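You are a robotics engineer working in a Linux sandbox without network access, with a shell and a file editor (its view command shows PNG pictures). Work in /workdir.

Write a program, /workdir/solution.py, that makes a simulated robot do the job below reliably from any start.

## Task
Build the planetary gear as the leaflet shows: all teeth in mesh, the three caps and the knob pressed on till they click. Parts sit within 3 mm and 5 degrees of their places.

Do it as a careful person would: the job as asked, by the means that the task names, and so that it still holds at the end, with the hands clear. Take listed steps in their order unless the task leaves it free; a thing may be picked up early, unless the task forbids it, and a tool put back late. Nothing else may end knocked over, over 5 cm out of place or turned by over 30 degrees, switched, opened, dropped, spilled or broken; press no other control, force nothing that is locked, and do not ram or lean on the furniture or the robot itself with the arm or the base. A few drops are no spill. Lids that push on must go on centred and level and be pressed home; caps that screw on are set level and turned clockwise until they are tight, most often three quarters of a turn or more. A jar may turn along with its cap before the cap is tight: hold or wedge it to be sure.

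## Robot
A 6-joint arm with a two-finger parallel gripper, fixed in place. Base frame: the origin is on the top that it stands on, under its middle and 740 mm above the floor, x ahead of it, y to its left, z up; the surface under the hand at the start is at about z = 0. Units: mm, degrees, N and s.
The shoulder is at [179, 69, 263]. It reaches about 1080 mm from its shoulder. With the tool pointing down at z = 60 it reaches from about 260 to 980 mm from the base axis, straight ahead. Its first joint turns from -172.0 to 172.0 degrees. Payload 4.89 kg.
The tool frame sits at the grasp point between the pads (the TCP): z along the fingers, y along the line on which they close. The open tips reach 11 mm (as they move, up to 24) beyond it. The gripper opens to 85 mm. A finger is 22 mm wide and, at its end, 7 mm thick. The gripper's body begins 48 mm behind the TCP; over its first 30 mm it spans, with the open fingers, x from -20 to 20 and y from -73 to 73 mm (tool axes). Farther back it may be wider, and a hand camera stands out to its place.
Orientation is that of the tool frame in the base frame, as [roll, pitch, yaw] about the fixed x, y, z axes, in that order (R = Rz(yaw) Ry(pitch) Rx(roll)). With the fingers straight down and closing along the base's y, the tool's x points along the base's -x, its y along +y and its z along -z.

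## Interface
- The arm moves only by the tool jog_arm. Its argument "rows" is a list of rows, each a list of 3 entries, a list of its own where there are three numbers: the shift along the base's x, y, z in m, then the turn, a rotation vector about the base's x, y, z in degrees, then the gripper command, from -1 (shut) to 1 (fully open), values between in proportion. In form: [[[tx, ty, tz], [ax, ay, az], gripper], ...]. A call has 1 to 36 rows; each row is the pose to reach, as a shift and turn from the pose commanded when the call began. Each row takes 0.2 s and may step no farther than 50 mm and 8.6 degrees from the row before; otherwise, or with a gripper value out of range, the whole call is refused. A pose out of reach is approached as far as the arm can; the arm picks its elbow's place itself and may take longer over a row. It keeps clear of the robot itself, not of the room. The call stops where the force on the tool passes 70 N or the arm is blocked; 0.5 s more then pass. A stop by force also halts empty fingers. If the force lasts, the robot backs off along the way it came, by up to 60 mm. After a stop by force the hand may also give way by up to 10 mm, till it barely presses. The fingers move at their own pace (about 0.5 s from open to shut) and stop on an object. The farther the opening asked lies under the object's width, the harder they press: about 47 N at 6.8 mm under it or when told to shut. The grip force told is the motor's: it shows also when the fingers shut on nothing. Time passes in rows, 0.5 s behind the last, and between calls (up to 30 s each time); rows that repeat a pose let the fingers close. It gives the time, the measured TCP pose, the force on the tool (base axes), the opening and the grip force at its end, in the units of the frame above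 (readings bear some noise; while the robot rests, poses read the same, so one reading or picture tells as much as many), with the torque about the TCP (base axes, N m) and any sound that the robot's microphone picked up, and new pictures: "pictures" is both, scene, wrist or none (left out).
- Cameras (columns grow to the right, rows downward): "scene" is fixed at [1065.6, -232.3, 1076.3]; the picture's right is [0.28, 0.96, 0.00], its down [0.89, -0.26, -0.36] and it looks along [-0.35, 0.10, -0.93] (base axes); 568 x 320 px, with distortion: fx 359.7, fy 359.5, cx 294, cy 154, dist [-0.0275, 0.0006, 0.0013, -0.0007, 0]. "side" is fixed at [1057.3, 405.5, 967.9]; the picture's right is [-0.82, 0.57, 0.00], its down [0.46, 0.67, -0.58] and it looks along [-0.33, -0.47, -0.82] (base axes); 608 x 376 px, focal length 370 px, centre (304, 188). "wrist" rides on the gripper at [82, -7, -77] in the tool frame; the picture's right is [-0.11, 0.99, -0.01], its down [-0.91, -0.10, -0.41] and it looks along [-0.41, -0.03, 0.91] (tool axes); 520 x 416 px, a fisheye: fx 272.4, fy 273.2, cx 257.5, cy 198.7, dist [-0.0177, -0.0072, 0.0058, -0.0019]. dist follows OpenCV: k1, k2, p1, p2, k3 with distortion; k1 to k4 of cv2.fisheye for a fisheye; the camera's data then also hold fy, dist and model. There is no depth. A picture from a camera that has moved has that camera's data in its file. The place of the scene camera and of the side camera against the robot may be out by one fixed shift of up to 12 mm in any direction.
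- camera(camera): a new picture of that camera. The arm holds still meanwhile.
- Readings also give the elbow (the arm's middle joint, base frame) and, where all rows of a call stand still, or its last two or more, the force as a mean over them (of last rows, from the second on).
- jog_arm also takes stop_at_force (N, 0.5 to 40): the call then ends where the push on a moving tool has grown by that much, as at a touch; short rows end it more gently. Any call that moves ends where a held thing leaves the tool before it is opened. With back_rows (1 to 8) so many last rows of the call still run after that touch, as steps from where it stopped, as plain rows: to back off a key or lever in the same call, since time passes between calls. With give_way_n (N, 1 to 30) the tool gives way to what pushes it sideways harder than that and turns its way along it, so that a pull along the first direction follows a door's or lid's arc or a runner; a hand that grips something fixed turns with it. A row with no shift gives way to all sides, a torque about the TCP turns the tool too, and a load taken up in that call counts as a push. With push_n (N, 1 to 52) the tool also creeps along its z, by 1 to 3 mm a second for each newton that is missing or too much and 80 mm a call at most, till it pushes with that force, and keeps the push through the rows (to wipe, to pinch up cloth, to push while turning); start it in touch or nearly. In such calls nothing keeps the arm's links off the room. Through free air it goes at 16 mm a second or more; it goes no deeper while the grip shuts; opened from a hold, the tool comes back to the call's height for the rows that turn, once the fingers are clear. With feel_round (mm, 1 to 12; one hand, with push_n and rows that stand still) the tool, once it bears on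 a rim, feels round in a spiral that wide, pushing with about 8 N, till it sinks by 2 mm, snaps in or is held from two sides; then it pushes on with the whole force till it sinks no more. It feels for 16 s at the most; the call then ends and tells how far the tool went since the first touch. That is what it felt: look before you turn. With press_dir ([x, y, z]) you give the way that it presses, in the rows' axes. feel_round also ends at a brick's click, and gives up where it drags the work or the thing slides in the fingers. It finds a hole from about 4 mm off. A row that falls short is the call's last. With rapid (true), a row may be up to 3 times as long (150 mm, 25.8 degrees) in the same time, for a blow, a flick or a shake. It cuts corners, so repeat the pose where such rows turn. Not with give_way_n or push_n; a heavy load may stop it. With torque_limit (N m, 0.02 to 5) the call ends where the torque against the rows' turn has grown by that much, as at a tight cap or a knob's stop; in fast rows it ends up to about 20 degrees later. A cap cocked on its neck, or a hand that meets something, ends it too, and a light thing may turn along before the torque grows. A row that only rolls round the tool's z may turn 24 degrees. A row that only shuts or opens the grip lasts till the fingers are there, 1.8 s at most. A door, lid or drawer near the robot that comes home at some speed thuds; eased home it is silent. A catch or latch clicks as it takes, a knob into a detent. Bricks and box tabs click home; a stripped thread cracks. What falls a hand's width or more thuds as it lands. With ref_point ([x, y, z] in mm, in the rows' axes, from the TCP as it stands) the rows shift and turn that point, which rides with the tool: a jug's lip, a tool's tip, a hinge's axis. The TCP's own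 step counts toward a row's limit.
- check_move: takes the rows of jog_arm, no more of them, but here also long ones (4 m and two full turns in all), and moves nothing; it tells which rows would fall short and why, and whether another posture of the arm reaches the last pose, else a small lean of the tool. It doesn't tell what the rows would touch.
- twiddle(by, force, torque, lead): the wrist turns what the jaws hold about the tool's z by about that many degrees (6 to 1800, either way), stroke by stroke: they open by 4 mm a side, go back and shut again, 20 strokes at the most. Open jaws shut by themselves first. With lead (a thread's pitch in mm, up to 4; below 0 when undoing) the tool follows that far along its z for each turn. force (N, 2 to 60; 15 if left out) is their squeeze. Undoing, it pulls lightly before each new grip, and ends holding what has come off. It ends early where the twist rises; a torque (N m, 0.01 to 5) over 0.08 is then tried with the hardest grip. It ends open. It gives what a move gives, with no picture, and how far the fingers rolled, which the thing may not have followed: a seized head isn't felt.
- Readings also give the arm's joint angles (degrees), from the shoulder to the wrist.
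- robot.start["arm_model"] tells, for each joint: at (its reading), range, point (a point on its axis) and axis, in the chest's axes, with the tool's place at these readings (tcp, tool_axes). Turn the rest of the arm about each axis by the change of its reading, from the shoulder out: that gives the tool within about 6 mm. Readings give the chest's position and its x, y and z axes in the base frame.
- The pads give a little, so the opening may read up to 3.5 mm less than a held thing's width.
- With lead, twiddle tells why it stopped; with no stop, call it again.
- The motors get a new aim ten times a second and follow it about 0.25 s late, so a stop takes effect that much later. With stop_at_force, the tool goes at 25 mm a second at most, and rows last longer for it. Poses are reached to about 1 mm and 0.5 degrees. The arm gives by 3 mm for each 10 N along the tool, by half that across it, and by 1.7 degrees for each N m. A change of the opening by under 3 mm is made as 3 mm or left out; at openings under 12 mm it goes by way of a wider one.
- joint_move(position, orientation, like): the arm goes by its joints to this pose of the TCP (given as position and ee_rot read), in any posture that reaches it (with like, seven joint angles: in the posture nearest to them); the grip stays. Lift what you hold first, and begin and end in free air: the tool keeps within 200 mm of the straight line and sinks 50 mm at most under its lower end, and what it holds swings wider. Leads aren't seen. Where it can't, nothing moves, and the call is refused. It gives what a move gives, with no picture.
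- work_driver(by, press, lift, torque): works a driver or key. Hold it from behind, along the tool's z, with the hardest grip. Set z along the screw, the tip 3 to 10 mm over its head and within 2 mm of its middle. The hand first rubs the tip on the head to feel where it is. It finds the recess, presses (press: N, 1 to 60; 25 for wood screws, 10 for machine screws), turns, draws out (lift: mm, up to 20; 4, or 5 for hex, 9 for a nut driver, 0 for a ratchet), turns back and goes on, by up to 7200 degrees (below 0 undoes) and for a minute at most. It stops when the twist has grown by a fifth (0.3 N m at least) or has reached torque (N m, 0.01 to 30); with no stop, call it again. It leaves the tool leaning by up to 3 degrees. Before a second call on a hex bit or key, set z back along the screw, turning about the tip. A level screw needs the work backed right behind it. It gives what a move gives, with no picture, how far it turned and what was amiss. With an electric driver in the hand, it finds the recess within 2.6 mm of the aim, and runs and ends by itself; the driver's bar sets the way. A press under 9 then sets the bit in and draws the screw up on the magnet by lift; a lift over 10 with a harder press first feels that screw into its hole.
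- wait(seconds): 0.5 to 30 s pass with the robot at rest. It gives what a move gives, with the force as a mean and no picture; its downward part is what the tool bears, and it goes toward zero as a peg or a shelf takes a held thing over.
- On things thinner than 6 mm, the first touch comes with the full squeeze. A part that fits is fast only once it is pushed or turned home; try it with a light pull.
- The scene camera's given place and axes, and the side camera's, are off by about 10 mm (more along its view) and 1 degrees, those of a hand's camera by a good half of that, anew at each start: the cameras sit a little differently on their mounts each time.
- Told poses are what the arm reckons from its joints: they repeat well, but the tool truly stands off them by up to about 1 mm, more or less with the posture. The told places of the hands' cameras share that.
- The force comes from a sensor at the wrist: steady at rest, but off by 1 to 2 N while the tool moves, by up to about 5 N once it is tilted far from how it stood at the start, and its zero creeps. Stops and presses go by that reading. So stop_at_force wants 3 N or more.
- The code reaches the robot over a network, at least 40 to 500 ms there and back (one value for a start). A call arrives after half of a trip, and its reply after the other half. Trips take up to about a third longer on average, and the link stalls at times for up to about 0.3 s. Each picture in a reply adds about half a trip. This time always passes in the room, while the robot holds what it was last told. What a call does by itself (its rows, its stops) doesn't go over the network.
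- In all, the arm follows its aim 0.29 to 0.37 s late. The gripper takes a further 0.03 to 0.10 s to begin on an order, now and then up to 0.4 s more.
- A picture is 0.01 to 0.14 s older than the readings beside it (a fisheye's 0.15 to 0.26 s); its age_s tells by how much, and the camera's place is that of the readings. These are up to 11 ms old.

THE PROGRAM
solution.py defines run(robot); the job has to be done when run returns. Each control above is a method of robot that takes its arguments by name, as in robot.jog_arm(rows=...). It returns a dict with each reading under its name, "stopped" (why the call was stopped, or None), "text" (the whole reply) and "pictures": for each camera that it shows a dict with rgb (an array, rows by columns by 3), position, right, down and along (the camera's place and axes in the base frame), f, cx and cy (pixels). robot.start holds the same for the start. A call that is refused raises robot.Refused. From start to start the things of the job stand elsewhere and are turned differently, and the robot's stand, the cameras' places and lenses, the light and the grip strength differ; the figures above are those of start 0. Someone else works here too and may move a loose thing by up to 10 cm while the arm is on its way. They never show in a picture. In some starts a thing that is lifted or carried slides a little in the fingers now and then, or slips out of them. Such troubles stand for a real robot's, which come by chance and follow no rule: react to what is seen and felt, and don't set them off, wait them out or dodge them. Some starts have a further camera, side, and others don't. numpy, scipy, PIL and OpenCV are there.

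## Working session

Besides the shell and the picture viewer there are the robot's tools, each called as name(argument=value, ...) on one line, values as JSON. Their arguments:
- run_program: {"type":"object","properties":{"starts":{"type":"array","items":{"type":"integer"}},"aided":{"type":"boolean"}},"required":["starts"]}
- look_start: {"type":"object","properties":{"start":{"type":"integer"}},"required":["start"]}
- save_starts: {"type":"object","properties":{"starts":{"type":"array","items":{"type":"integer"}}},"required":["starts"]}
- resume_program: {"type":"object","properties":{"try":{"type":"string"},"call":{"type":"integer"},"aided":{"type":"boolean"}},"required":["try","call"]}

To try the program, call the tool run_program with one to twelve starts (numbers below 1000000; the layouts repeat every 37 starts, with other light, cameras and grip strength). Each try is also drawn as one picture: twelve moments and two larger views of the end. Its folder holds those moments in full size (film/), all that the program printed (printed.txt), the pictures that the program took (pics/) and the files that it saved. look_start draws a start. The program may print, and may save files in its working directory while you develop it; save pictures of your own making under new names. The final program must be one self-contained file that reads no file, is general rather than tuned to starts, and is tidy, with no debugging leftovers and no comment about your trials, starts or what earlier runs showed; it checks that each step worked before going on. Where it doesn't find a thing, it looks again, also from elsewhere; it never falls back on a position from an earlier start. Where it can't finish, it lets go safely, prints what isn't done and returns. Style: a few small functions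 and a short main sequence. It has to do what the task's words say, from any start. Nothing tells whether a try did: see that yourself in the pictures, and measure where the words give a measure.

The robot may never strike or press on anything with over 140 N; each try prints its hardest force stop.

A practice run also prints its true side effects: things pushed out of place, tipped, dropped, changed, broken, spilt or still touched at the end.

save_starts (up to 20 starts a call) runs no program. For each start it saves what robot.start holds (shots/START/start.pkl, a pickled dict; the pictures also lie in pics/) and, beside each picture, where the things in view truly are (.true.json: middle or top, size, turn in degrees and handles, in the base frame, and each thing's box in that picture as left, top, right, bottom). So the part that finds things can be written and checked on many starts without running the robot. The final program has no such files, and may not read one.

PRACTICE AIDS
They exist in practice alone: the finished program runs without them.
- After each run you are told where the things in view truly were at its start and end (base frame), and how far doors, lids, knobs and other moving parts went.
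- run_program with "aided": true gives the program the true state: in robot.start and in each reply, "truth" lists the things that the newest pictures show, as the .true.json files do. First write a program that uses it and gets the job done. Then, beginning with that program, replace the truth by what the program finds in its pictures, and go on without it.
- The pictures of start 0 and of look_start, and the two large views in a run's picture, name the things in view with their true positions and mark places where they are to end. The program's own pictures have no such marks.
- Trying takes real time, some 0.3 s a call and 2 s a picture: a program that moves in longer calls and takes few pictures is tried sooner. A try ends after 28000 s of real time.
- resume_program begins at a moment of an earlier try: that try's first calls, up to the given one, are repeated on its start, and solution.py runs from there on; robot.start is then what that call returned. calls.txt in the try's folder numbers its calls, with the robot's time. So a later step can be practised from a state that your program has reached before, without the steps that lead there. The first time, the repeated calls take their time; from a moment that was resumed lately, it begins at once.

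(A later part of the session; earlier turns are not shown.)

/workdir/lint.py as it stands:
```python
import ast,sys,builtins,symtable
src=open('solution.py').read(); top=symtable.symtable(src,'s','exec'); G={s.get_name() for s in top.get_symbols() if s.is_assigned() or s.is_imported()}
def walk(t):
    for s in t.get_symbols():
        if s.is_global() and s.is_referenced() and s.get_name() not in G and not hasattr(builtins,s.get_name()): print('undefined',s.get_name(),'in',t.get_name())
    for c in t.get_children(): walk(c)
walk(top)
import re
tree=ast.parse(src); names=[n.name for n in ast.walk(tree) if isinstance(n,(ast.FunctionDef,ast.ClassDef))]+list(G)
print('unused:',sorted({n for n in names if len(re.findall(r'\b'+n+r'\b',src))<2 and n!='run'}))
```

```bash
cd /workdir && ls && wc -l src/*.py ex/*.py && cat build.sh && cat src/a_geometry.py src/b_shapes.py
```

```text
bak
build.sh
dev.py
ex
lint.py
mont.py
pics
runs
shots
solution.py
src
start0
summ.py
t1.py
t10.py
t2.py
t3.py
t4.py
t5.py
t6.py
t7.py
t8.py
t9.py
tab.py
v
   82 src/a_geometry.py
   90 src/b_shapes.py
  177 src/c_vision.py
  137 src/d_kinematics.py
   80 src/e_survey.py
   49 src/f_spot.py
  118 src/g_arm.py
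  143 src/h_bench.py
  245 src/i_work.py
   41 ex/arm0.py
   35 ex/cal1.py
   16 ex/cam.py
   13 ex/e1.py
   25 ex/e2.py
   19 ex/e3.py
   45 ex/e4.py
    8 ex/e5.py
   34 ex/e6.py
   31 ex/fit.py
   30 ex/lib0.py
   40 ex/log.py
 1458 total
#!/bin/bash
# build.sh dev|final
cd /workdir
if [ "$1" = final ]; then cat src/[a-y]_*.py | grep -v ' #D$' > solution.py; else cat src/[a-y]_*.py ex/log.py $2 > solution.py; fi
mkdir -p bak; tar czf bak/src_$(date +%d%H%M%S).tgz src
python3 -c "import solution"; wc -l solution.py
python3 lint.py
"""Builds the planetary gear: ring, planets, sun, carrier, caps and knob.

Lengths are in mm and angles in degrees; poses are 4 x 4 matrices in the base frame.
"""
from collections import namedtuple
from contextlib import suppress
from itertools import product

import cv2
import numpy as np
from numpy.linalg import inv, norm
from scipy.optimize import minimize
from scipy.spatial.transform import Rotation


class Trouble(Exception):
    """A step did not work out."""


# ---------------------------------------------------------------- geometry

def frame(position=(0, 0, 0), turn=(0, 0, 0)):
    """The pose with this position and rotation vector."""
    pose = np.eye(4)
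    pose[:3, :3] = Rotation.from_rotvec(turn, degrees=True).as_matrix()
    pose[:3, 3] = position
    return pose


def spin(angle):
    return frame(turn=(0, 0, angle))


def raised(pose, height):
    return frame((0, 0, height)) @ pose


def nudged(pose, step):
    """The pose shifted by step[:3] and turned about its own origin by step[3:6]."""
    moved = frame(turn=step[3:6]) @ pose
    moved[:3, 3] = pose[:3, 3] + step[:3]
    return moved


def step_between(start, end):
    turn = Rotation.from_matrix(end[:3, :3] @ start[:3, :3].T).as_rotvec(degrees=True)
    return np.r_[end[:3, 3] - start[:3, 3], turn]


def apply(pose, points):
    return np.asarray(points, float) @ pose[:3, :3].T + pose[:3, 3]


def polar(radius, angle):
    return np.stack([radius * np.cos(np.radians(angle)), radius * np.sin(np.radians(angle))], -1)


def bearing(vector):
    return np.degrees(np.arctan2(vector[1], vector[0]))


def yaw_of(pose):
    return bearing(pose[:, 0])


def tilt_of(pose):
    return np.degrees(np.arccos(np.clip(pose[2, 2], -1, 1)))


def wrapped(angle, period=360):
    return (angle + period / 2) % period - period / 2


def unit(vectors):
    return vectors / np.maximum(norm(vectors, axis=-1, keepdims=True), 1e-9)


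def at_height(points, z):
    points = np.asarray(points, float)
    return np.concatenate([points, np.full(points.shape[:-1] + (1,), z)], -1)


# ---------------------------------------------------------------- the kit's shapes

AXLE_RADIUS = 40.5
AXLE_ANGLES = (0, 120, 240)
TEETH = {"ring": 42, "planet": 15, "sun": 12}


def disc(radius, centre=(0, 0)):
    return centre + polar(radius, np.linspace(0, 360, int(24 + 1.5 * radius), endpoint=False))


def star(count, flank):
    """An outline of equal teeth or arms; flank lists (radius, half width) from root to tip."""
    flank = np.array(flank, float)
    one = at_height(np.vstack([flank * (1, -1), flank[::-1]]), 0)
    return np.vstack([apply(spin(360 * k / count), one)[:, :2] for k in range(count)])


def along_outline(outline, spacing):
    """Points spread along a closed outline, and its direction at each."""
    sides = np.roll(outline, -1, 0) - outline
    ends = np.cumsum(norm(sides, axis=1))
    marks = np.arange(spacing / 2, ends[-1], spacing)
    side = np.searchsorted(ends, marks)
    ways = unit(sides[side])
    return outline[side] + sides[side] - ways * (ends[side] - marks)[:, None], ways


class Shape:
    """A stack of upright prisms (outline, bottom, top) with holes that go right through."""
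    CELL = 0.25

    def __init__(self, scale, period, prisms, holes=(), spacing=1.0):
        self.period, self.spacing = period, spacing
        self.prisms = [(o * scale, a * scale, b * scale) for o, a, b in [*prisms, *holes]]
        self.radius = max(norm(o, axis=1).max() for o, _, _ in self.prisms)
        self.height = max(top for _, _, top in self.prisms)
        size = 2 * int(self.radius / self.CELL) + 9
        self.low, self.high = np.full((size, size), 1e3), np.full((size, size), -1e3)
        rims = []
        for k, (outline, bottom, top) in enumerate(self.prisms):
            inside = cv2.fillPoly(np.zeros((size, size), np.uint8), [self.cells(outline)], 1) > 0
            self.low[inside] = np.minimum(self.low[inside], bottom)
            self.high[inside] = np.maximum(self.high[inside], top) if k < len(prisms) else -1e3
            points, ways = along_outline(outline, spacing)
            rims += [np.c_[at_height(points, z), at_height(ways, 0)]
                     for z in ((bottom, top) if top - bottom > 4 else (top,))]
        self.high = cv2.erode(self.high, np.ones((3, 3)))
        self.rims = np.vstack(rims)

    def cells(self, points):
        size = len(self.low)
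        return np.clip(np.round(points[..., :2] / self.CELL) + size // 2, 0, size - 1).astype(np.int32)

    def edges(self, eye):
        """Points on the edges that show from an eye in the shape's frame, and their directions."""
        edges = [self.rims]
        for outline, bottom, top in self.prisms:
            sides, sight = np.roll(outline, -1, 0) - outline, eye[:2] - outline
            facing = sides[:, 0] * sight[:, 1] > sides[:, 1] * sight[:, 0]
            corners = outline[(facing != np.roll(facing, 1)) & (norm(sight, axis=1) > 0.3 * abs(eye[2]))]
            edges += [np.c_[corners, np.tile((z, 0, 0, 1), (len(corners), 1))]
                      for z in np.arange(bottom + 2, top - 1.5, 1.5 * self.spacing)]
        points, ways = np.hsplit(np.vstack(edges), 2)
        rays = points[:, None] + unit(eye - points)[:, None] * np.geomspace(0.8, 90, 36)[:, None]
        column, row = np.moveaxis(self.cells(rays), -1, 0)
        hidden = ((rays[..., 2] > self.low[row, column]) & (rays[..., 2] < self.high[row, column])).any(1)
        return points[~hidden], ways[~hidden]


def kit_shapes(scale):
    """The parts with their origins under their middles; the plate's is on its top."""
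    axles = [polar(AXLE_RADIUS, angle) for angle in AXLE_ANGLES]
    arm = [(7.6, 12.9), (10, 11.2), (12, 9)] + [(AXLE_RADIUS, 0) + polar(9, a) for a in range(90, 0, -20)]
    return {
        "plate": Shape(scale, 90, [(polar(95 * 2 ** 0.5, np.arange(45, 360, 90)), -10.3, -1)], spacing=3),
        "axles": Shape(scale, 120, [(disc(5, c), 0, 27) for c in axles] + [(disc(3, c), 28, 47.5) for c in axles]),
        "ring": Shape(scale, 360 / 42, [(disc(78), 0, 14)],
                      [(star(42, [(66.7, 2.9), (60.3, 0.9)]), 0, 12.5)], spacing=1.7),
        "planet": Shape(scale, 24, [(star(15, [(18.6, 2.2), (22, 2.0), (25.1, 0.7)]), 0, 11.5),
                                    (disc(18.75), 11.5, 14), (disc(10), 14, 26)], [(disc(5.4), 0, 26)]),
        "sun": Shape(scale, 30, [(star(12, [(14.1, 2.0), (17.5, 2.0), (20.6, 0.7)]), 0, 11.5),
                                 (disc(14.25), 11.5, 14), (disc(7), 14, 57), (disc(4.5), 58, 67.3)]),
        "carrier": Shape(scale, 120, [(star(3, arm), 0, 10)],
                         [(disc(7.5), 0, 10)] + [(disc(3.5, c), 0, 10) for c in axles], spacing=1.3),
        "cap": Shape(scale, 0, [(disc(8), 0, 15)], spacing=0.6),
        "knob": Shape(scale, 0, [(disc(12), 0, 10), (disc(22.6), 10, 23)]),
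    }
```

```bash
cd /workdir && cat src/c_vision.py src/d_kinematics.py
```

```text
# ---------------------------------------------------------------- measuring in pictures

def tip_reach(gap):
    """How far the fingertips stand beyond the TCP; they swing on 57 mm links."""
    return np.sqrt(57.2 ** 2 - (gap / 2 - 5.6) ** 2) - 33


def sample(image, pixels):
    pixels = pixels.astype(np.float32)
    return cv2.remap(image, pixels[..., 0], pixels[..., 1], cv2.INTER_LINEAR)


class View:
    """A picture with its camera; a wrist view also knows the tool's pose and the fingers."""

    def __init__(self, picture, tool=None, gap=None, mount_error=np.eye(4)):
        self.lens, self.tool, self.gap = picture, tool, gap
        self.told = frame(picture["position"])
        self.told[:3, :3] = Rotation.from_matrix(np.c_[picture["right"], picture["down"], picture["along"]]).as_matrix()
        self.rgb = cv2.GaussianBlur(np.asarray(picture["rgb"], np.float32), (0, 0), 0.6)
        self.slopes = [cv2.Scharr(self.rgb, -1, 1 - k, k, scale=1 / 32) for k in (0, 1)]
        self.pose = self.told
        self.clear = np.zeros(self.rgb.shape[:2], np.float32)
        self.clear[3:-3, 3:-3] = 1
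        if tool is not None:
            self.remount(mount_error)
            self.mask_hand()

    def remount(self, mount_error):
        self.pose = self.tool @ mount_error @ inv(self.tool) @ self.told

    def mask_hand(self):
        """Marks the fingers, the palm and the fisheye's black corners as showing nothing."""
        half, tip = self.gap / 2, tip_reach(self.gap)
        boxes = [((-11.5, 11.5), (half, half + 8), (tip + 0.5, tip - 20)),
                 ((-11.5, 11.5), (half, half + 16), (tip - 20, tip - 42)),
                 ((-20, 20), (half - 2, half + 32), (tip - 42, tip - 70)),
                 ((-30, 30), (0, 75), (-48, -70))]
        for (xs, ys, zs), side in product(boxes, (1, -1)):
            corners = self.pixels(apply(self.tool, np.array(list(product(xs, ys, zs))) * (1, side, 1)))
            hull = cv2.convexHull(np.round(corners).astype(np.int32))
            cv2.fillPoly(self.clear, [hull], 0)
            cv2.polylines(self.clear, [hull], True, 0, 5)
        rows, columns = np.indices(self.clear.shape)
        self.clear[np.hypot(rows - rows.mean(), columns - columns.mean()) > 0.53 * columns.max()] = 0

    def pixels(self, points):
        x, y, z = np.moveaxis(apply(inv(self.pose), points), -1, 0)
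        k = self.lens.get("dist", np.zeros(5))
        if self.lens.get("model") == "fisheye":
            off = np.maximum(np.hypot(x, y), 1e-9)
            angle = np.arctan2(off, z)
            gain = angle * np.polyval([k[3], k[2], k[1], k[0], 1], np.minimum(angle, 1.4) ** 2) / off
            u, v = x * gain, y * gain
        else:
            x, y = np.clip([x, y] / np.maximum(z, 1), -1.3, 1.3)
            r2 = x * x + y * y
            gain = np.polyval([k[4], k[1], k[0], 1], r2) + 2 * k[2] * y + 2 * k[3] * x
            u, v = x * gain + k[3] * r2, y * gain + k[2] * r2
        return np.stack([self.lens["f"] * u + self.lens["cx"],
                         self.lens.get("fy", self.lens["f"]) * v + self.lens["cy"]], -1)

    def colours(self, points):
        """The colours at a grid of points, and whether each point is in plain view."""
        pixels = self.pixels(points)
        return sample(self.rgb, pixels), sample(self.clear, pixels) > 0.99

    def outline(self, shape, pose):
        """The shape's edge points in view, their pixels and the edges' normals there."""
        points, ways = shape.edges(apply(inv(pose), self.pose[:3, 3]))
        pixels = self.pixels(apply(pose, points))
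        normals = unit(self.pixels(apply(pose, points + 0.1 * ways)) - pixels)[:, ::-1] * (1, -1)
        shown = sample(self.clear, pixels[None])[0] > 0.99
        shown[0] |= not shown.any()
        return points[shown], pixels[shown], normals[shown]

    def contrast(self, pixels, normals):
        """The colour slope across each edge, for a row of pixels per edge point."""
        return norm(sum(sample(self.slopes[k], pixels) * normals[:, k, None, None] for k in (0, 1)), axis=-1)

    def edge_match(self, pixels, normals):
        """Near 1 on an edge that runs the expected way, near 0 on plain or random ground."""
        across = self.contrast(pixels, normals)
        along = self.contrast(pixels, normals[:, ::-1] * (1, -1))
        return (across - along) / (across + along + 5)

    def nearest_edges(self, shape, pose, reach):
        """Pairs the shape's edge points with the picture's edges up to reach pixels away."""
        points, pixels, normals = self.outline(shape, pose)
        steps = np.arange(-reach - 1, reach + 1.5)
        slope = self.contrast(pixels[:, None] + normals[:, None] * steps[:, None], normals)
        before, here, after = slope[:, :-2], slope[:, 1:-1], slope[:, 2:]
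        merit = here * ((here >= before) & (here > after) & (here > 2.5)) * np.exp(-(steps[1:-1] / reach) ** 2)
        best = np.arange(len(points)), merit.argmax(1)
        offset = steps[1:-1][best[1]] + 0.5 * ((after - before) / np.maximum(2 * here - before - after, 1e-3))[best]
        found = pixels + normals * np.clip(offset, -reach - 1, reach + 1)[:, None]
        weight = np.maximum(self.edge_match(found[:, None], normals)[:, 0], 0) * (merit[best] > 0)
        return points, found, normals, weight

    def misfit(self, pose, pairs, scale=1):
        points, found, normals, _ = pairs
        return ((self.pixels(apply(pose, points * scale)) - found) * normals).sum(1)

    def agreement(self, shape, pose):
        """How much of the shape's outline lies on edges of the picture, from 0 to 1."""
        pairs = self.nearest_edges(shape, pose, 2)
        return (pairs[3] * np.exp(-(self.misfit(pose, pairs) / 1.2) ** 2)).sum() / max(len(pairs[3]), 25)


def search(view, shape, poses, radius, spacing=1.0):
    """The best match among these poses, each shifted over the bench by up to radius."""
    marks = np.arange(-radius, radius + spacing / 2, spacing)
    shifts = np.array(list(product(marks, marks)))
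    found = []
    for pose in poses:
        points, pixels, normals = view.outline(shape, pose)
        some = np.unique(np.linspace(0, len(points) - 1, 250).astype(int))
        flow = np.stack([view.pixels(apply(pose, points[some]) + way) - pixels[some] for way in np.eye(3)[:2]], 1)
        match = view.edge_match(pixels[some, None] + shifts @ flow, normals[some]).sum(0) / max(len(some), 25)
        found.append((match.max(), frame(at_height(shifts[match.argmax()], 0)) @ pose))
    return max(found, key=lambda entry: entry[0])[1]


def solve(misfit, weight, values, slack):
    """Robust least squares; slack tells how far from zero each value is expected to lie."""
    weight = weight * 400 / max(weight.sum(), 50)
    for _ in range(4):
        errors = misfit(values)
        slopes = np.stack([(misfit(values + 1e-3 * way) - errors) * 1e3 for way in np.eye(len(values))], 1)
        trust = weight / (1 + (errors / max(0.4, 1.5 * np.median(np.abs(errors)))) ** 2)
        stiffness = 1 / np.maximum(slack, 1e-4) ** 2
        values = values - np.linalg.solve(slopes.T * trust @ slopes + np.diag(stiffness),
                                          slopes.T @ (trust * errors) + stiffness * values)
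    return values


def refine(views, shape, pose, slack, reaches=(3, 2, 2)):
    """Moves the pose, within slack (x, y, z and three turns), onto the pictures' edges."""
    step = np.zeros(6)
    for reach in reaches:
        pairs = [view.nearest_edges(shape, nudged(pose, step), reach) for view in views]

        def misfit(values):
            return np.concatenate([v.misfit(nudged(pose, values), p) for v, p in zip(views, pairs)])
        step = solve(misfit, np.concatenate([p[3] for p in pairs]), step, np.array(slack))
    return nudged(pose, step)


def calibrate(views, plate, scale):
    """Fits the plate's pose, the kit's scale and the wrist camera's mount to several views."""
    values = np.zeros(13)
    slack = np.array([20, 20, 20, 0.02, 0.02, 10, 5, 5, 5, 0.7, 0.7, 0.7, 10])
    shape = kit_shapes(scale)["plate"]
    seen = [refine([view], shape, search(view, shape, [plate], 30, 1.5), (9, 9, 9, 1, 1, 2), (9, 6, 4, 2))
            for view in views]
    for reach in (3, 4, 2, 2):
        grown = 1 + values[12] / 100
        shape = kit_shapes(scale * grown)["plate"]
        pairs = [view.nearest_edges(shape, pose, reach) for view, pose in zip(views, seen)]

        def misfit(trial):
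            for view in views:
                view.remount(frame(trial[6:9], trial[9:12]))
            return np.concatenate([v.misfit(nudged(plate, trial), p, (1 + trial[12] / 100) / grown)
                                   for v, p in zip(views, pairs)])
        values = solve(misfit, np.concatenate([p[3] for p in pairs]), values, slack)
        misfit(values)
        seen = [nudged(plate, values)] * len(views)
    return seen[0], scale * (1 + values[12] / 100), frame(values[6:9], values[9:12])


def turns_of(shape, pose, spacing=1.3):
    """The pose turned through one period of the shape, in steps of spacing at its rim."""
    count = int(np.radians(shape.period) * shape.radius / spacing) + 1
    return [pose @ spin(shape.period * k / count) for k in range(count)]


# ---------------------------------------------------------------- the arm's reach and room

SHOULDER = np.array([60.0, 0.0, 263.0])
UPPER_ARM, FOREARM, WRIST_ASIDE, WRIST_LINK, HAND = 425.0, 392.0, 134.0, 100.0, 242.0
DOWN = frame(turn=(0, 180, 0))


def to_posture(tool):
    """Swing, the wrist's reach and rise in the arm's plane, and the hand's pitch, cant and roll."""
    x, z = tool[:3, 0], tool[:3, 2]
    wrist = tool[:3, 3] - HAND * z - SHOULDER
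    swing = bearing(wrist) - np.degrees(np.arcsin(min(WRIST_ASIDE / norm(wrist[:2]), 1)))
    ahead, aside = spin(swing)[:3, :2].T
    link = unit(np.cross(z, aside))
    root = wrist - WRIST_LINK * link
    return np.array([swing, root @ ahead, root[2], bearing((link @ ahead, link[2])),
                     np.degrees(np.arcsin(z @ aside)), bearing((-link @ x, np.cross(-link, x) @ z))])


def wrist_frame(posture):
    swing, reach, rise, pitch = posture[:4]
    return frame(SHOULDER, (0, 0, swing)) @ frame((reach, WRIST_ASIDE, rise), (0, -pitch, 0))


def from_posture(posture):
    return (wrist_frame(posture) @ frame((WRIST_LINK, 0, 0), (posture[4], 0, 0)) @ DOWN
            @ frame((0, 0, HAND), (0, 0, posture[5])))


def in_reach(posture):
    swing, reach, rise, _, cant, roll = posture
    return reach > 150 and np.hypot(reach, rise) < 809 and max(abs(swing), abs(roll)) < 169 and abs(cant) < 60


def hand_balls(gap):
    """The fingers, palm, camera and flange as balls (x, y, z, radius) in the tool frame."""
    half, tip = gap / 2, tip_reach(gap)
    side = [(x, half + 3.5, tip - 3.5, 3.5) for x in (-8, 0, 8)]
    side += [(x, half + r, tip - back, r) for x in (-6, 6) for back, r in ((13, 5), (27, 7))]
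    side += [(0, half + 16, tip - 48, 16), (0, 35 + 0.22 * gap, -48, 20), (0, 22, -68, 22)]
    middle = [(84, 0, -88, 30), (55, 0, -115, 30), (0, 0, -100, 40), (0, 0, -140, 44), (0, 0, -185, 48)]
    return np.vstack([side, np.multiply(side, (1, -1, 1, 1)), middle])


def moved_balls(pose, balls):
    return np.c_[apply(pose, balls[:, :3]), balls[:, 3]]


def arm_balls(posture):
    """The upper arm, forearm and wrist as balls in the base frame."""
    swing, reach, rise = posture[:3]
    span = np.hypot(reach, rise)
    bend = np.arccos(np.clip((UPPER_ARM ** 2 + span ** 2 - FOREARM ** 2) / (2 * UPPER_ARM * span), -1, 1))
    x, z = polar(UPPER_ARM, bearing((reach, rise)) + np.degrees(bend))
    links = np.vstack([np.linspace((x / 2, 138, z / 2, 46), (x, 138, z, 46), 6), [(x, 138, z, 65), (x, 50, z, 62)],
                       np.linspace((x, 7, z, 48), (reach, 7, rise, 42), 10)])
    wrist = np.array([(0, -WRIST_ASIDE, 0, 52), (0, -65, 0, 45), (0, 0, 0, 55), (WRIST_LINK, 0, 0, 55)])
    return np.vstack([moved_balls(frame(SHOULDER, (0, 0, swing)), links), moved_balls(wrist_frame(posture), wrist)])


def block(pose, low, high, rounding=0):
    """An obstacle: the box between two corners in a frame, grown sideways by rounding."""
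    middle = np.add(low, high) / 2
    return np.r_[inv(pose @ frame(middle))[:3].ravel(), high - middle, rounding]


def post(pose, radius, top):
    return block(pose, (0, 0, 0), (0, 0, top), radius)


def distances(blocks, balls):
    """How far each ball is from each obstacle; below zero where they overlap."""
    blocks = np.array(blocks)
    local = blocks[:, :12].reshape(-1, 3, 4) @ np.c_[balls[:, :3], np.ones(len(balls))].T
    x, y, z = np.moveaxis(np.abs(local) - blocks[:, 12:15, None], 1, 0)

    def beyond(a, b):
        return np.hypot(np.maximum(a, 0), np.maximum(b, 0)) + np.minimum(np.maximum(a, b), 0)
    return beyond(beyond(x, y) - blocks[:, 15:], z) - balls[:, 3]


def sweep(start, end):
    """Tool poses from one posture to the other, in steps that fit a row."""
    count = 1
    while True:
        poses = [from_posture(posture) for posture in np.linspace(start, end, count + 1)]
        steps = np.array([step_between(a, b) for a, b in zip(poses, poses[1:])])
        excess = max(norm(steps[:, :3], axis=1).max() / 42, norm(steps[:, 3:], axis=1).max() / 7.5)
        if excess <= 1:
            return poses[1:] if excess > 1e-3 else []
        count = int(count * excess) + 1


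def lifted(tool, level):
    """The tool's posture raised to a level, and drawn in if the arm is too short for that."""
    posture = to_posture(raised(tool, max(level - tool[2, 3], 0)))
    posture[1] = min(posture[1], np.sqrt(811 ** 2 - posture[2] ** 2))
    return posture


class Room:
    """What the arm has to keep clear of: fixtures by name, and the loose parts."""

    def __init__(self):
        self.fixtures = {"stand": block(frame(), (-147, -212, 0), (147, 137, 102)),
                         "column": post(frame((*SHOULDER[:2], 0)), 80, 350),
                         "pole": post(frame((-90, -170, 0)), 36, 1500),
                         "bench": post(frame((0, 0, -300)), 3000, 600)}
        self.loose = []

    def gaps(self, tool, hand):
        balls = np.vstack([moved_balls(tool, hand), arm_balls(to_posture(tool))])
        return distances([*self.fixtures.values(), *self.loose], balls).min(1)

    def awkwardness(self, tool, hand, allowance=0):
        """A cost that grows near obstacles and joint limits, and is infinite beyond them."""
        posture = to_posture(tool)
        gaps = self.gaps(tool, hand) + allowance if in_reach(posture) else np.array([-1])
        if gaps[:len(self.fixtures)].min() < 0:
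            return np.inf
        return ((30 * np.exp(-gaps / 3) + 6 * np.exp(-gaps / 25)).sum() + 8 * np.exp((abs(posture[5]) - 169) / 10)
                + 8 * np.exp((np.hypot(*posture[1:3]) - 809) / 15) + 8 * np.exp((150 - posture[1]) / 25))

    def route(self, start, goal, hand):
        """The lowest way from start to goal that passes over everything, or None."""
        least = np.minimum(np.minimum(self.gaps(start, hand), self.gaps(goal, hand)) - 1.5, 14)
        for order, lift in product(range(3), (0, 25, 50, 80, 120, 170, 230, 300, 380)):
            up, over = (lifted(pose, min(start[2, 3], goal[2, 3]) + lift) for pose in (start, goal))
            corner = (up, np.r_[over[0], up[1:]], np.r_[up[0], over[1:]])[order]
            stops = [to_posture(start), up, corner, over, to_posture(goal)]
            path = [start] + [pose for a, b in zip(stops, stops[1:]) for pose in sweep(a, b)]
            halfway = (nudged(a, step_between(a, b) / 2) for a, b in zip(path, path[1:]))
            if all((self.gaps(pose, hand) >= least).all() for pose in [*path, *halfway]):
                return path[1:] or [goal]
        return None
```

```bash
cd /workdir && cat src/e_survey.py src/f_spot.py src/g_arm.py
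```

```text
# ---------------------------------------------------------------- finding things roughly

LEAFLET_SLOPE, LEAFLET_LENGTH, LEAFLET_DEPTH = 60, 0.73, 0.47   # lengths as parts of its width
# Its print as blots: place across and up, half width and height, darkness.
LEAFLET_PRINT = [(0.36, 0.49, .10, .05, .8), (0.12, 0.46, .09, .06, .55), (-0.12, 0.46, .09, .055, .5),
                 (-0.36, 0.45, .09, .05, .4), (0.36, 0.08, .12, .07, .4), (0.12, 0.07, .12, .07, .45),
                 (-0.12, 0.17, .09, .05, .8), (-0.36, 0.16, .10, .09, .8), (0.18, 0.69, .33, .022, .5)]


def grid(centre, half, cell):
    marks = np.arange(-half, half + cell / 2, cell)
    return np.stack(np.meshgrid(marks, marks), -1) + centre


def peaks(score, width):
    """Row and column of each local maximum, the highest first."""
    rows, columns = np.nonzero((score == cv2.dilate(score, np.ones((width, width)))) & (score > 0))
    return sorted(zip(rows, columns), key=lambda at: -score[at])


def plate_guesses(views):
    """Places of dark grey, plain patches of the plate's size on lighter ground, best first."""
    ground, cell = grid(SHOULDER[:2], 1100, 10), 10
    total = np.zeros(ground.shape[:2], np.float32)
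    for view in views:
        rgb, shown = view.colours(at_height(ground, 0))
        light = np.log(rgb.mean(2) + 5)
        tint = cv2.blur(np.log((rgb.max(2) + 5) / (rgb.min(2) + 5)), (11, 11))
        inner = cv2.blur(light, (11, 11))
        spread = np.sqrt(np.abs(cv2.blur(light ** 2, (11, 11)) - inner ** 2))
        around = [np.roll(cv2.blur(light, (3, 3)), np.round(polar(160 / cell, a)).astype(int), (0, 1))
                  for a in range(0, 360, 30)]
        score = np.minimum(np.sort(around, 0)[2] - inner, 0.5) - spread - np.maximum(tint - 0.3, 0)
        total += cv2.dilate(np.maximum(score, 0) * cv2.erode(shown.astype(np.float32), np.ones((11, 11))),
                            np.ones((3, 3)))
    distance = norm(ground - SHOULDER[:2], axis=-1)
    total = cv2.GaussianBlur(total * ((distance > 300) & (distance < 950)), (0, 0), 2)
    return [ground[at] for at in peaks(total, 21)[:3]]


def match_plate(view, guess):
    """How well a plate near the guess agrees with the picture, its pose and the kit's scale."""
    fits = []
    for scale in (0.92, 0.96, 1.0, 1.04, 1.08):
        shape = kit_shapes(scale)["plate"]
        pose = search(view, shape, turns_of(shape, frame((*guess, 7)), 6), 60, 2.5)
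        pose = refine([view], shape, pose, (10, 10, 15, 0, 0, 5), (5, 3, 2))
        fits.append((view.agreement(shape, pose) - abs(pose[2, 3] - 7) / 300, pose, scale))
    return max(fits, key=lambda fit: fit[0])


def leaflet_face(values, across, up):
    """Points on the face of a leaflet given as x, y of its foot, the way it leans, and its width."""
    back, z = np.moveaxis(polar(up, LEAFLET_SLOPE), -1, 0)
    return apply(frame((*values[:2], 0), (0, 0, values[2])), np.stack([back, across, z], -1) * values[3])


def find_leaflet(views, plate, bench_z):
    """Matches the leaflet's print all round the plate; gives its foot's frame, width and the match."""
    across, up = np.meshgrid(np.linspace(-.49, .49, 40), np.linspace(.01, LEAFLET_LENGTH - .01, 30))
    ink = sum(dark / (1 + (((across - a) / w) ** 2 + ((up - u) / h) ** 2) ** 3) for a, u, w, h, dark in LEAFLET_PRINT)

    def mismatch(values, views=views):
        total = 0
        for view in views:
            rgb, shown = view.colours(leaflet_face(values, across, up) + (0, 0, bench_z))
            if shown.mean() > 0.2:
                light = rgb.mean(2)[shown]
                total += np.cov(light, ink[shown])[0, 1] / (light.std() + 1) / ink[shown].std() * shown.mean()
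        return total

    guesses = [(*(plate[:2, 3] + polar(away, way) + polar(aside, way + 90)), way, 420)
               for way, away, aside in product(range(0, 360, 9), range(110, 330, 20), range(-150, 151, 25))]
    fits = [minimize(mismatch, guess, method="Nelder-Mead", options=dict(
        initial_simplex=guess + np.vstack([np.zeros(4), np.diag((12, 12, 4, 20))]), xatol=1, fatol=0.002))
        for guess in sorted(guesses, key=lambda values: mismatch(values, views[:1]))[:8]]
    best = min(fits, key=lambda fit: fit.fun)
    return frame((*best.x[:2], bench_z), (0, 0, best.x[2])), best.x[3], -best.fun


# Hue and its spread for the coloured parts.
HUES = {"ring": (217, 30), "planet": (47, 14), "knob": (26, 13), "sun": (0, 18)}
# From above, a part fills the band between the first two radii and leaves the other one free.
FOOTPRINTS = {"ring": (66, 76, 84, 96), "planet": (8, 19, 33, 42), "knob": (0, 19, 30, 40),
              "sun": (0, 14, 30, 40), "carrier": (9, 15, 40, 60), "cap": (0, 6, 17, 24)}
Sighting = namedtuple("Sighting", "kind pose match")


def likeness(rgb, shown):
    """For each kind of part, how much each pixel looks like it against the grey bench."""
    grey = rgb[shown & (rgb.min(2) > 0.68 * rgb.max(2))]
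    bench = np.percentile(grey, 65, axis=0) if len(grey) else np.full(3, 160)
    hue, saturation, light = cv2.split(cv2.cvtColor(np.float32((rgb + 6) / (bench + 6)), cv2.COLOR_RGB2HSV))
    vivid = np.clip((saturation - 0.17) / 0.15, 0, 1) * np.clip(light * 10 - 2, 0, 1)
    ambient = cv2.medianBlur(np.uint8(np.clip(light * 150, 1, 255)), 31) / 150
    maps = {kind: vivid * np.exp(-(wrapped(hue - mean) / spread) ** 2) for kind, (mean, spread) in HUES.items()}
    maps["cap"] = (1 - vivid) * np.clip((0.85 - light / ambient) / 0.2, 0, 1)
    maps["carrier"] = (1 - vivid) * np.clip((light / np.maximum(ambient, 0.85) - 1.01) / 0.05, 0, 1)
    return maps


def band_mean(image, shown, inner, outer):
    distance = norm(grid(0, np.ceil(outer), 1), axis=-1)
    band = np.float32((distance >= inner) & (distance <= outer))
    total, count = (cv2.filter2D(np.float32(layer), -1, band) for layer in (image * shown, shown))
    return total / np.maximum(count, 0.8 * band.sum())


def blots(view, bench_z, scale):
    """Kind, place and strength of each patch that has a part's colour and about its size."""
    cell = 2.5
    ground = grid(view.pose[:2, 3], min(1.5 * view.pose[2, 3], 500), cell)
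    rgb, shown = view.colours(at_height(ground, bench_z + 12))
    for kind, image in likeness(rgb, shown).items():
        radii = np.array(FOOTPRINTS[kind]) * scale / cell
        score = band_mean(image, shown, *radii[:2]) - 1.2 * band_mean(image, shown, *radii[2:])
        score = cv2.GaussianBlur(score, (0, 0), 1)
        for at in peaks(score - 0.3, int(radii[2]) * 2 + 1):
            yield kind, ground[at], score[at]


def fit_upright(view, shape, pose, radius):
    """Finds a part that stands near the pose; gives its pose and how well the edges agree."""
    pixel = norm(view.pose[:3, 3] - pose[:3, 3]) / view.lens["f"]
    pose = search(view, shape, turns_of(shape, pose, 2 * pixel), radius, 1.5 * pixel)
    pose = refine([view], shape, pose, (5, 5, 0, 0, 0, 5))
    return pose, view.agreement(shape, pose)


# ---------------------------------------------------------------- moving the arm

OPEN = 85.0
STIFFNESS = 2.7   # N for each mm by which the arm is held up


class Arm:
    """Moves the tool through poses and keeps the latest readings."""

    def __init__(self, robot):
        self.robot, self.room, self.mount_error = robot, Room(), np.eye(4)
        self.load, self.opening, self.clicked = np.zeros((0, 4)), OPEN, False
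        self.read(robot.start)
        self.aim = self.pose

    def read(self, reply):
        self.reply, self.gap, self.stopped = reply, reply["finger_gap"], reply["stopped"]
        self.force = np.array(reply.get("mean force", reply["force"]))
        self.clicked |= any(sound in str(reply.get("heard")) for sound in ("snap", "click"))
        self.pose = frame(reply["position"], Rotation.from_euler("xyz", reply["ee_rot"], True).as_rotvec(True))

    def rows(self, poses):
        rows, last = [], np.zeros(3)
        for pose in poses:
            shift, turn = np.split(step_between(self.aim, pose), 2)
            last = min((turn, turn - 360 * unit(turn)), key=lambda way: norm(way - last))
            rows.append([(shift / 1000).tolist(), last.tolist(), float(2 * self.opening / OPEN - 1)])
        return rows

    def follow(self, poses, **options):
        """Runs through the poses; tells whether nothing stopped the arm."""
        size = 36 if options else 20
        for first in range(0, len(poses), size):
            part = poses[first:first + size]
            self.read(self.robot.jog_arm(rows=self.rows(part), **options))
            lag = step_between(part[-1], self.pose)
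            self.aim = self.pose if self.stopped or norm(lag) > 2 else nudged(part[-1], lag / 2)
            if self.stopped:
                return False
        return True

    def line(self, goal, stride=25, **options):
        step = step_between(self.aim, goal)
        count = int(max(norm(step[:3]) / stride, norm(step[3:]) / 7)) + 1
        return self.follow([nudged(self.aim, step * k / count) for k in range(1, count + 1)], **options)

    def settle(self, goal):
        """Goes to a pose close by, as exactly as the joints' friction allows."""
        for _ in range(4):
            self.line(goal)
            if norm(step_between(self.pose, goal)[:2]) < 0.25:
                break

    def rise(self, height):
        return self.line(from_posture(lifted(self.aim, self.aim[2, 3] + height)), 15)

    def grip(self, opening):
        self.opening = min(opening, OPEN)
        self.follow([self.aim] * 3)

    def holding(self):
        return self.gap > self.opening + 3 and self.reply["grip_force"] > 5

    def push(self, depth):
        """Lowers the aim by so much more; the arm's give turns that into force."""
        self.follow([raised(self.aim, -depth)])

    def relax(self):
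        """Takes back the aim until the tool hardly presses."""
        if self.force[2] > 6:
            self.push(-self.force[2] / STIFFNESS)
        self.aim = self.pose

    def hand(self, gap=None):
        return np.vstack([hand_balls(self.gap if gap is None else gap), self.load])

    def can_reach(self, goal, *beyond):
        path = self.room.route(self.pose, goal, self.hand())
        if path is None:
            log("  no route", to_posture(goal)) #D
            return False
        reply = self.robot.check_move(rows=self.rows([*path[::-4][::-1], *beyond]))
        if "would fall short" in reply: log("  short", to_posture(goal), reply["would fall short"][:120]) #D
        return "would fall short" not in reply

    def travel(self, goal):
        """Goes to a pose round or over whatever is in between."""
        path = self.room.route(self.aim, goal, self.hand())
        if path is None or not self.follow(path) or norm(step_between(self.pose, goal)) > 6:
            raise Trouble(f"the arm did not get there ({self.stopped or 'no clear way'})")

    def view(self):
        self.follow([self.aim] * 3, pictures="wrist")
        return View(self.reply["pictures"]["wrist"], self.pose, self.gap, self.mount_error)

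    def room_views(self):
        return [View(self.robot.camera(camera=name)["pictures"][name])
                for name in self.robot.start["pictures"] if name != "wrist"]

    def effort(self, goal):
        """A small cost for turning the wrist."""
        return abs(to_posture(goal)[5] - to_posture(self.pose)[5]) / 40

    def look_at(self, point, depth, ahead=80, dislike=None):
        """Takes a picture with the point so far beyond the TCP and so far to the camera's side of it."""
        options = []
        for yaw, lean, extra in product(range(0, 360, 15), (0, -10, 10, -20, 20, -32, 32), (0, 70)):
            tool = frame(point, (0, 0, yaw)) @ frame(turn=(0, lean, 0)) @ DOWN @ frame((-ahead, 0, -depth - extra))
            cost = (dislike(yaw, lean) if dislike else abs(lean) / 2) + self.effort(tool)
            options.append((cost + extra / 6 + self.room.awkwardness(tool, self.hand(OPEN)), tool))
        for cost, tool in sorted(options, key=lambda option: option[0])[:25]:
            if cost < np.inf and self.can_reach(tool):
                self.travel(tool)
                self.opening = OPEN
                return self.view()
        raise Trouble("the camera cannot get to a place that it has to see")
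```

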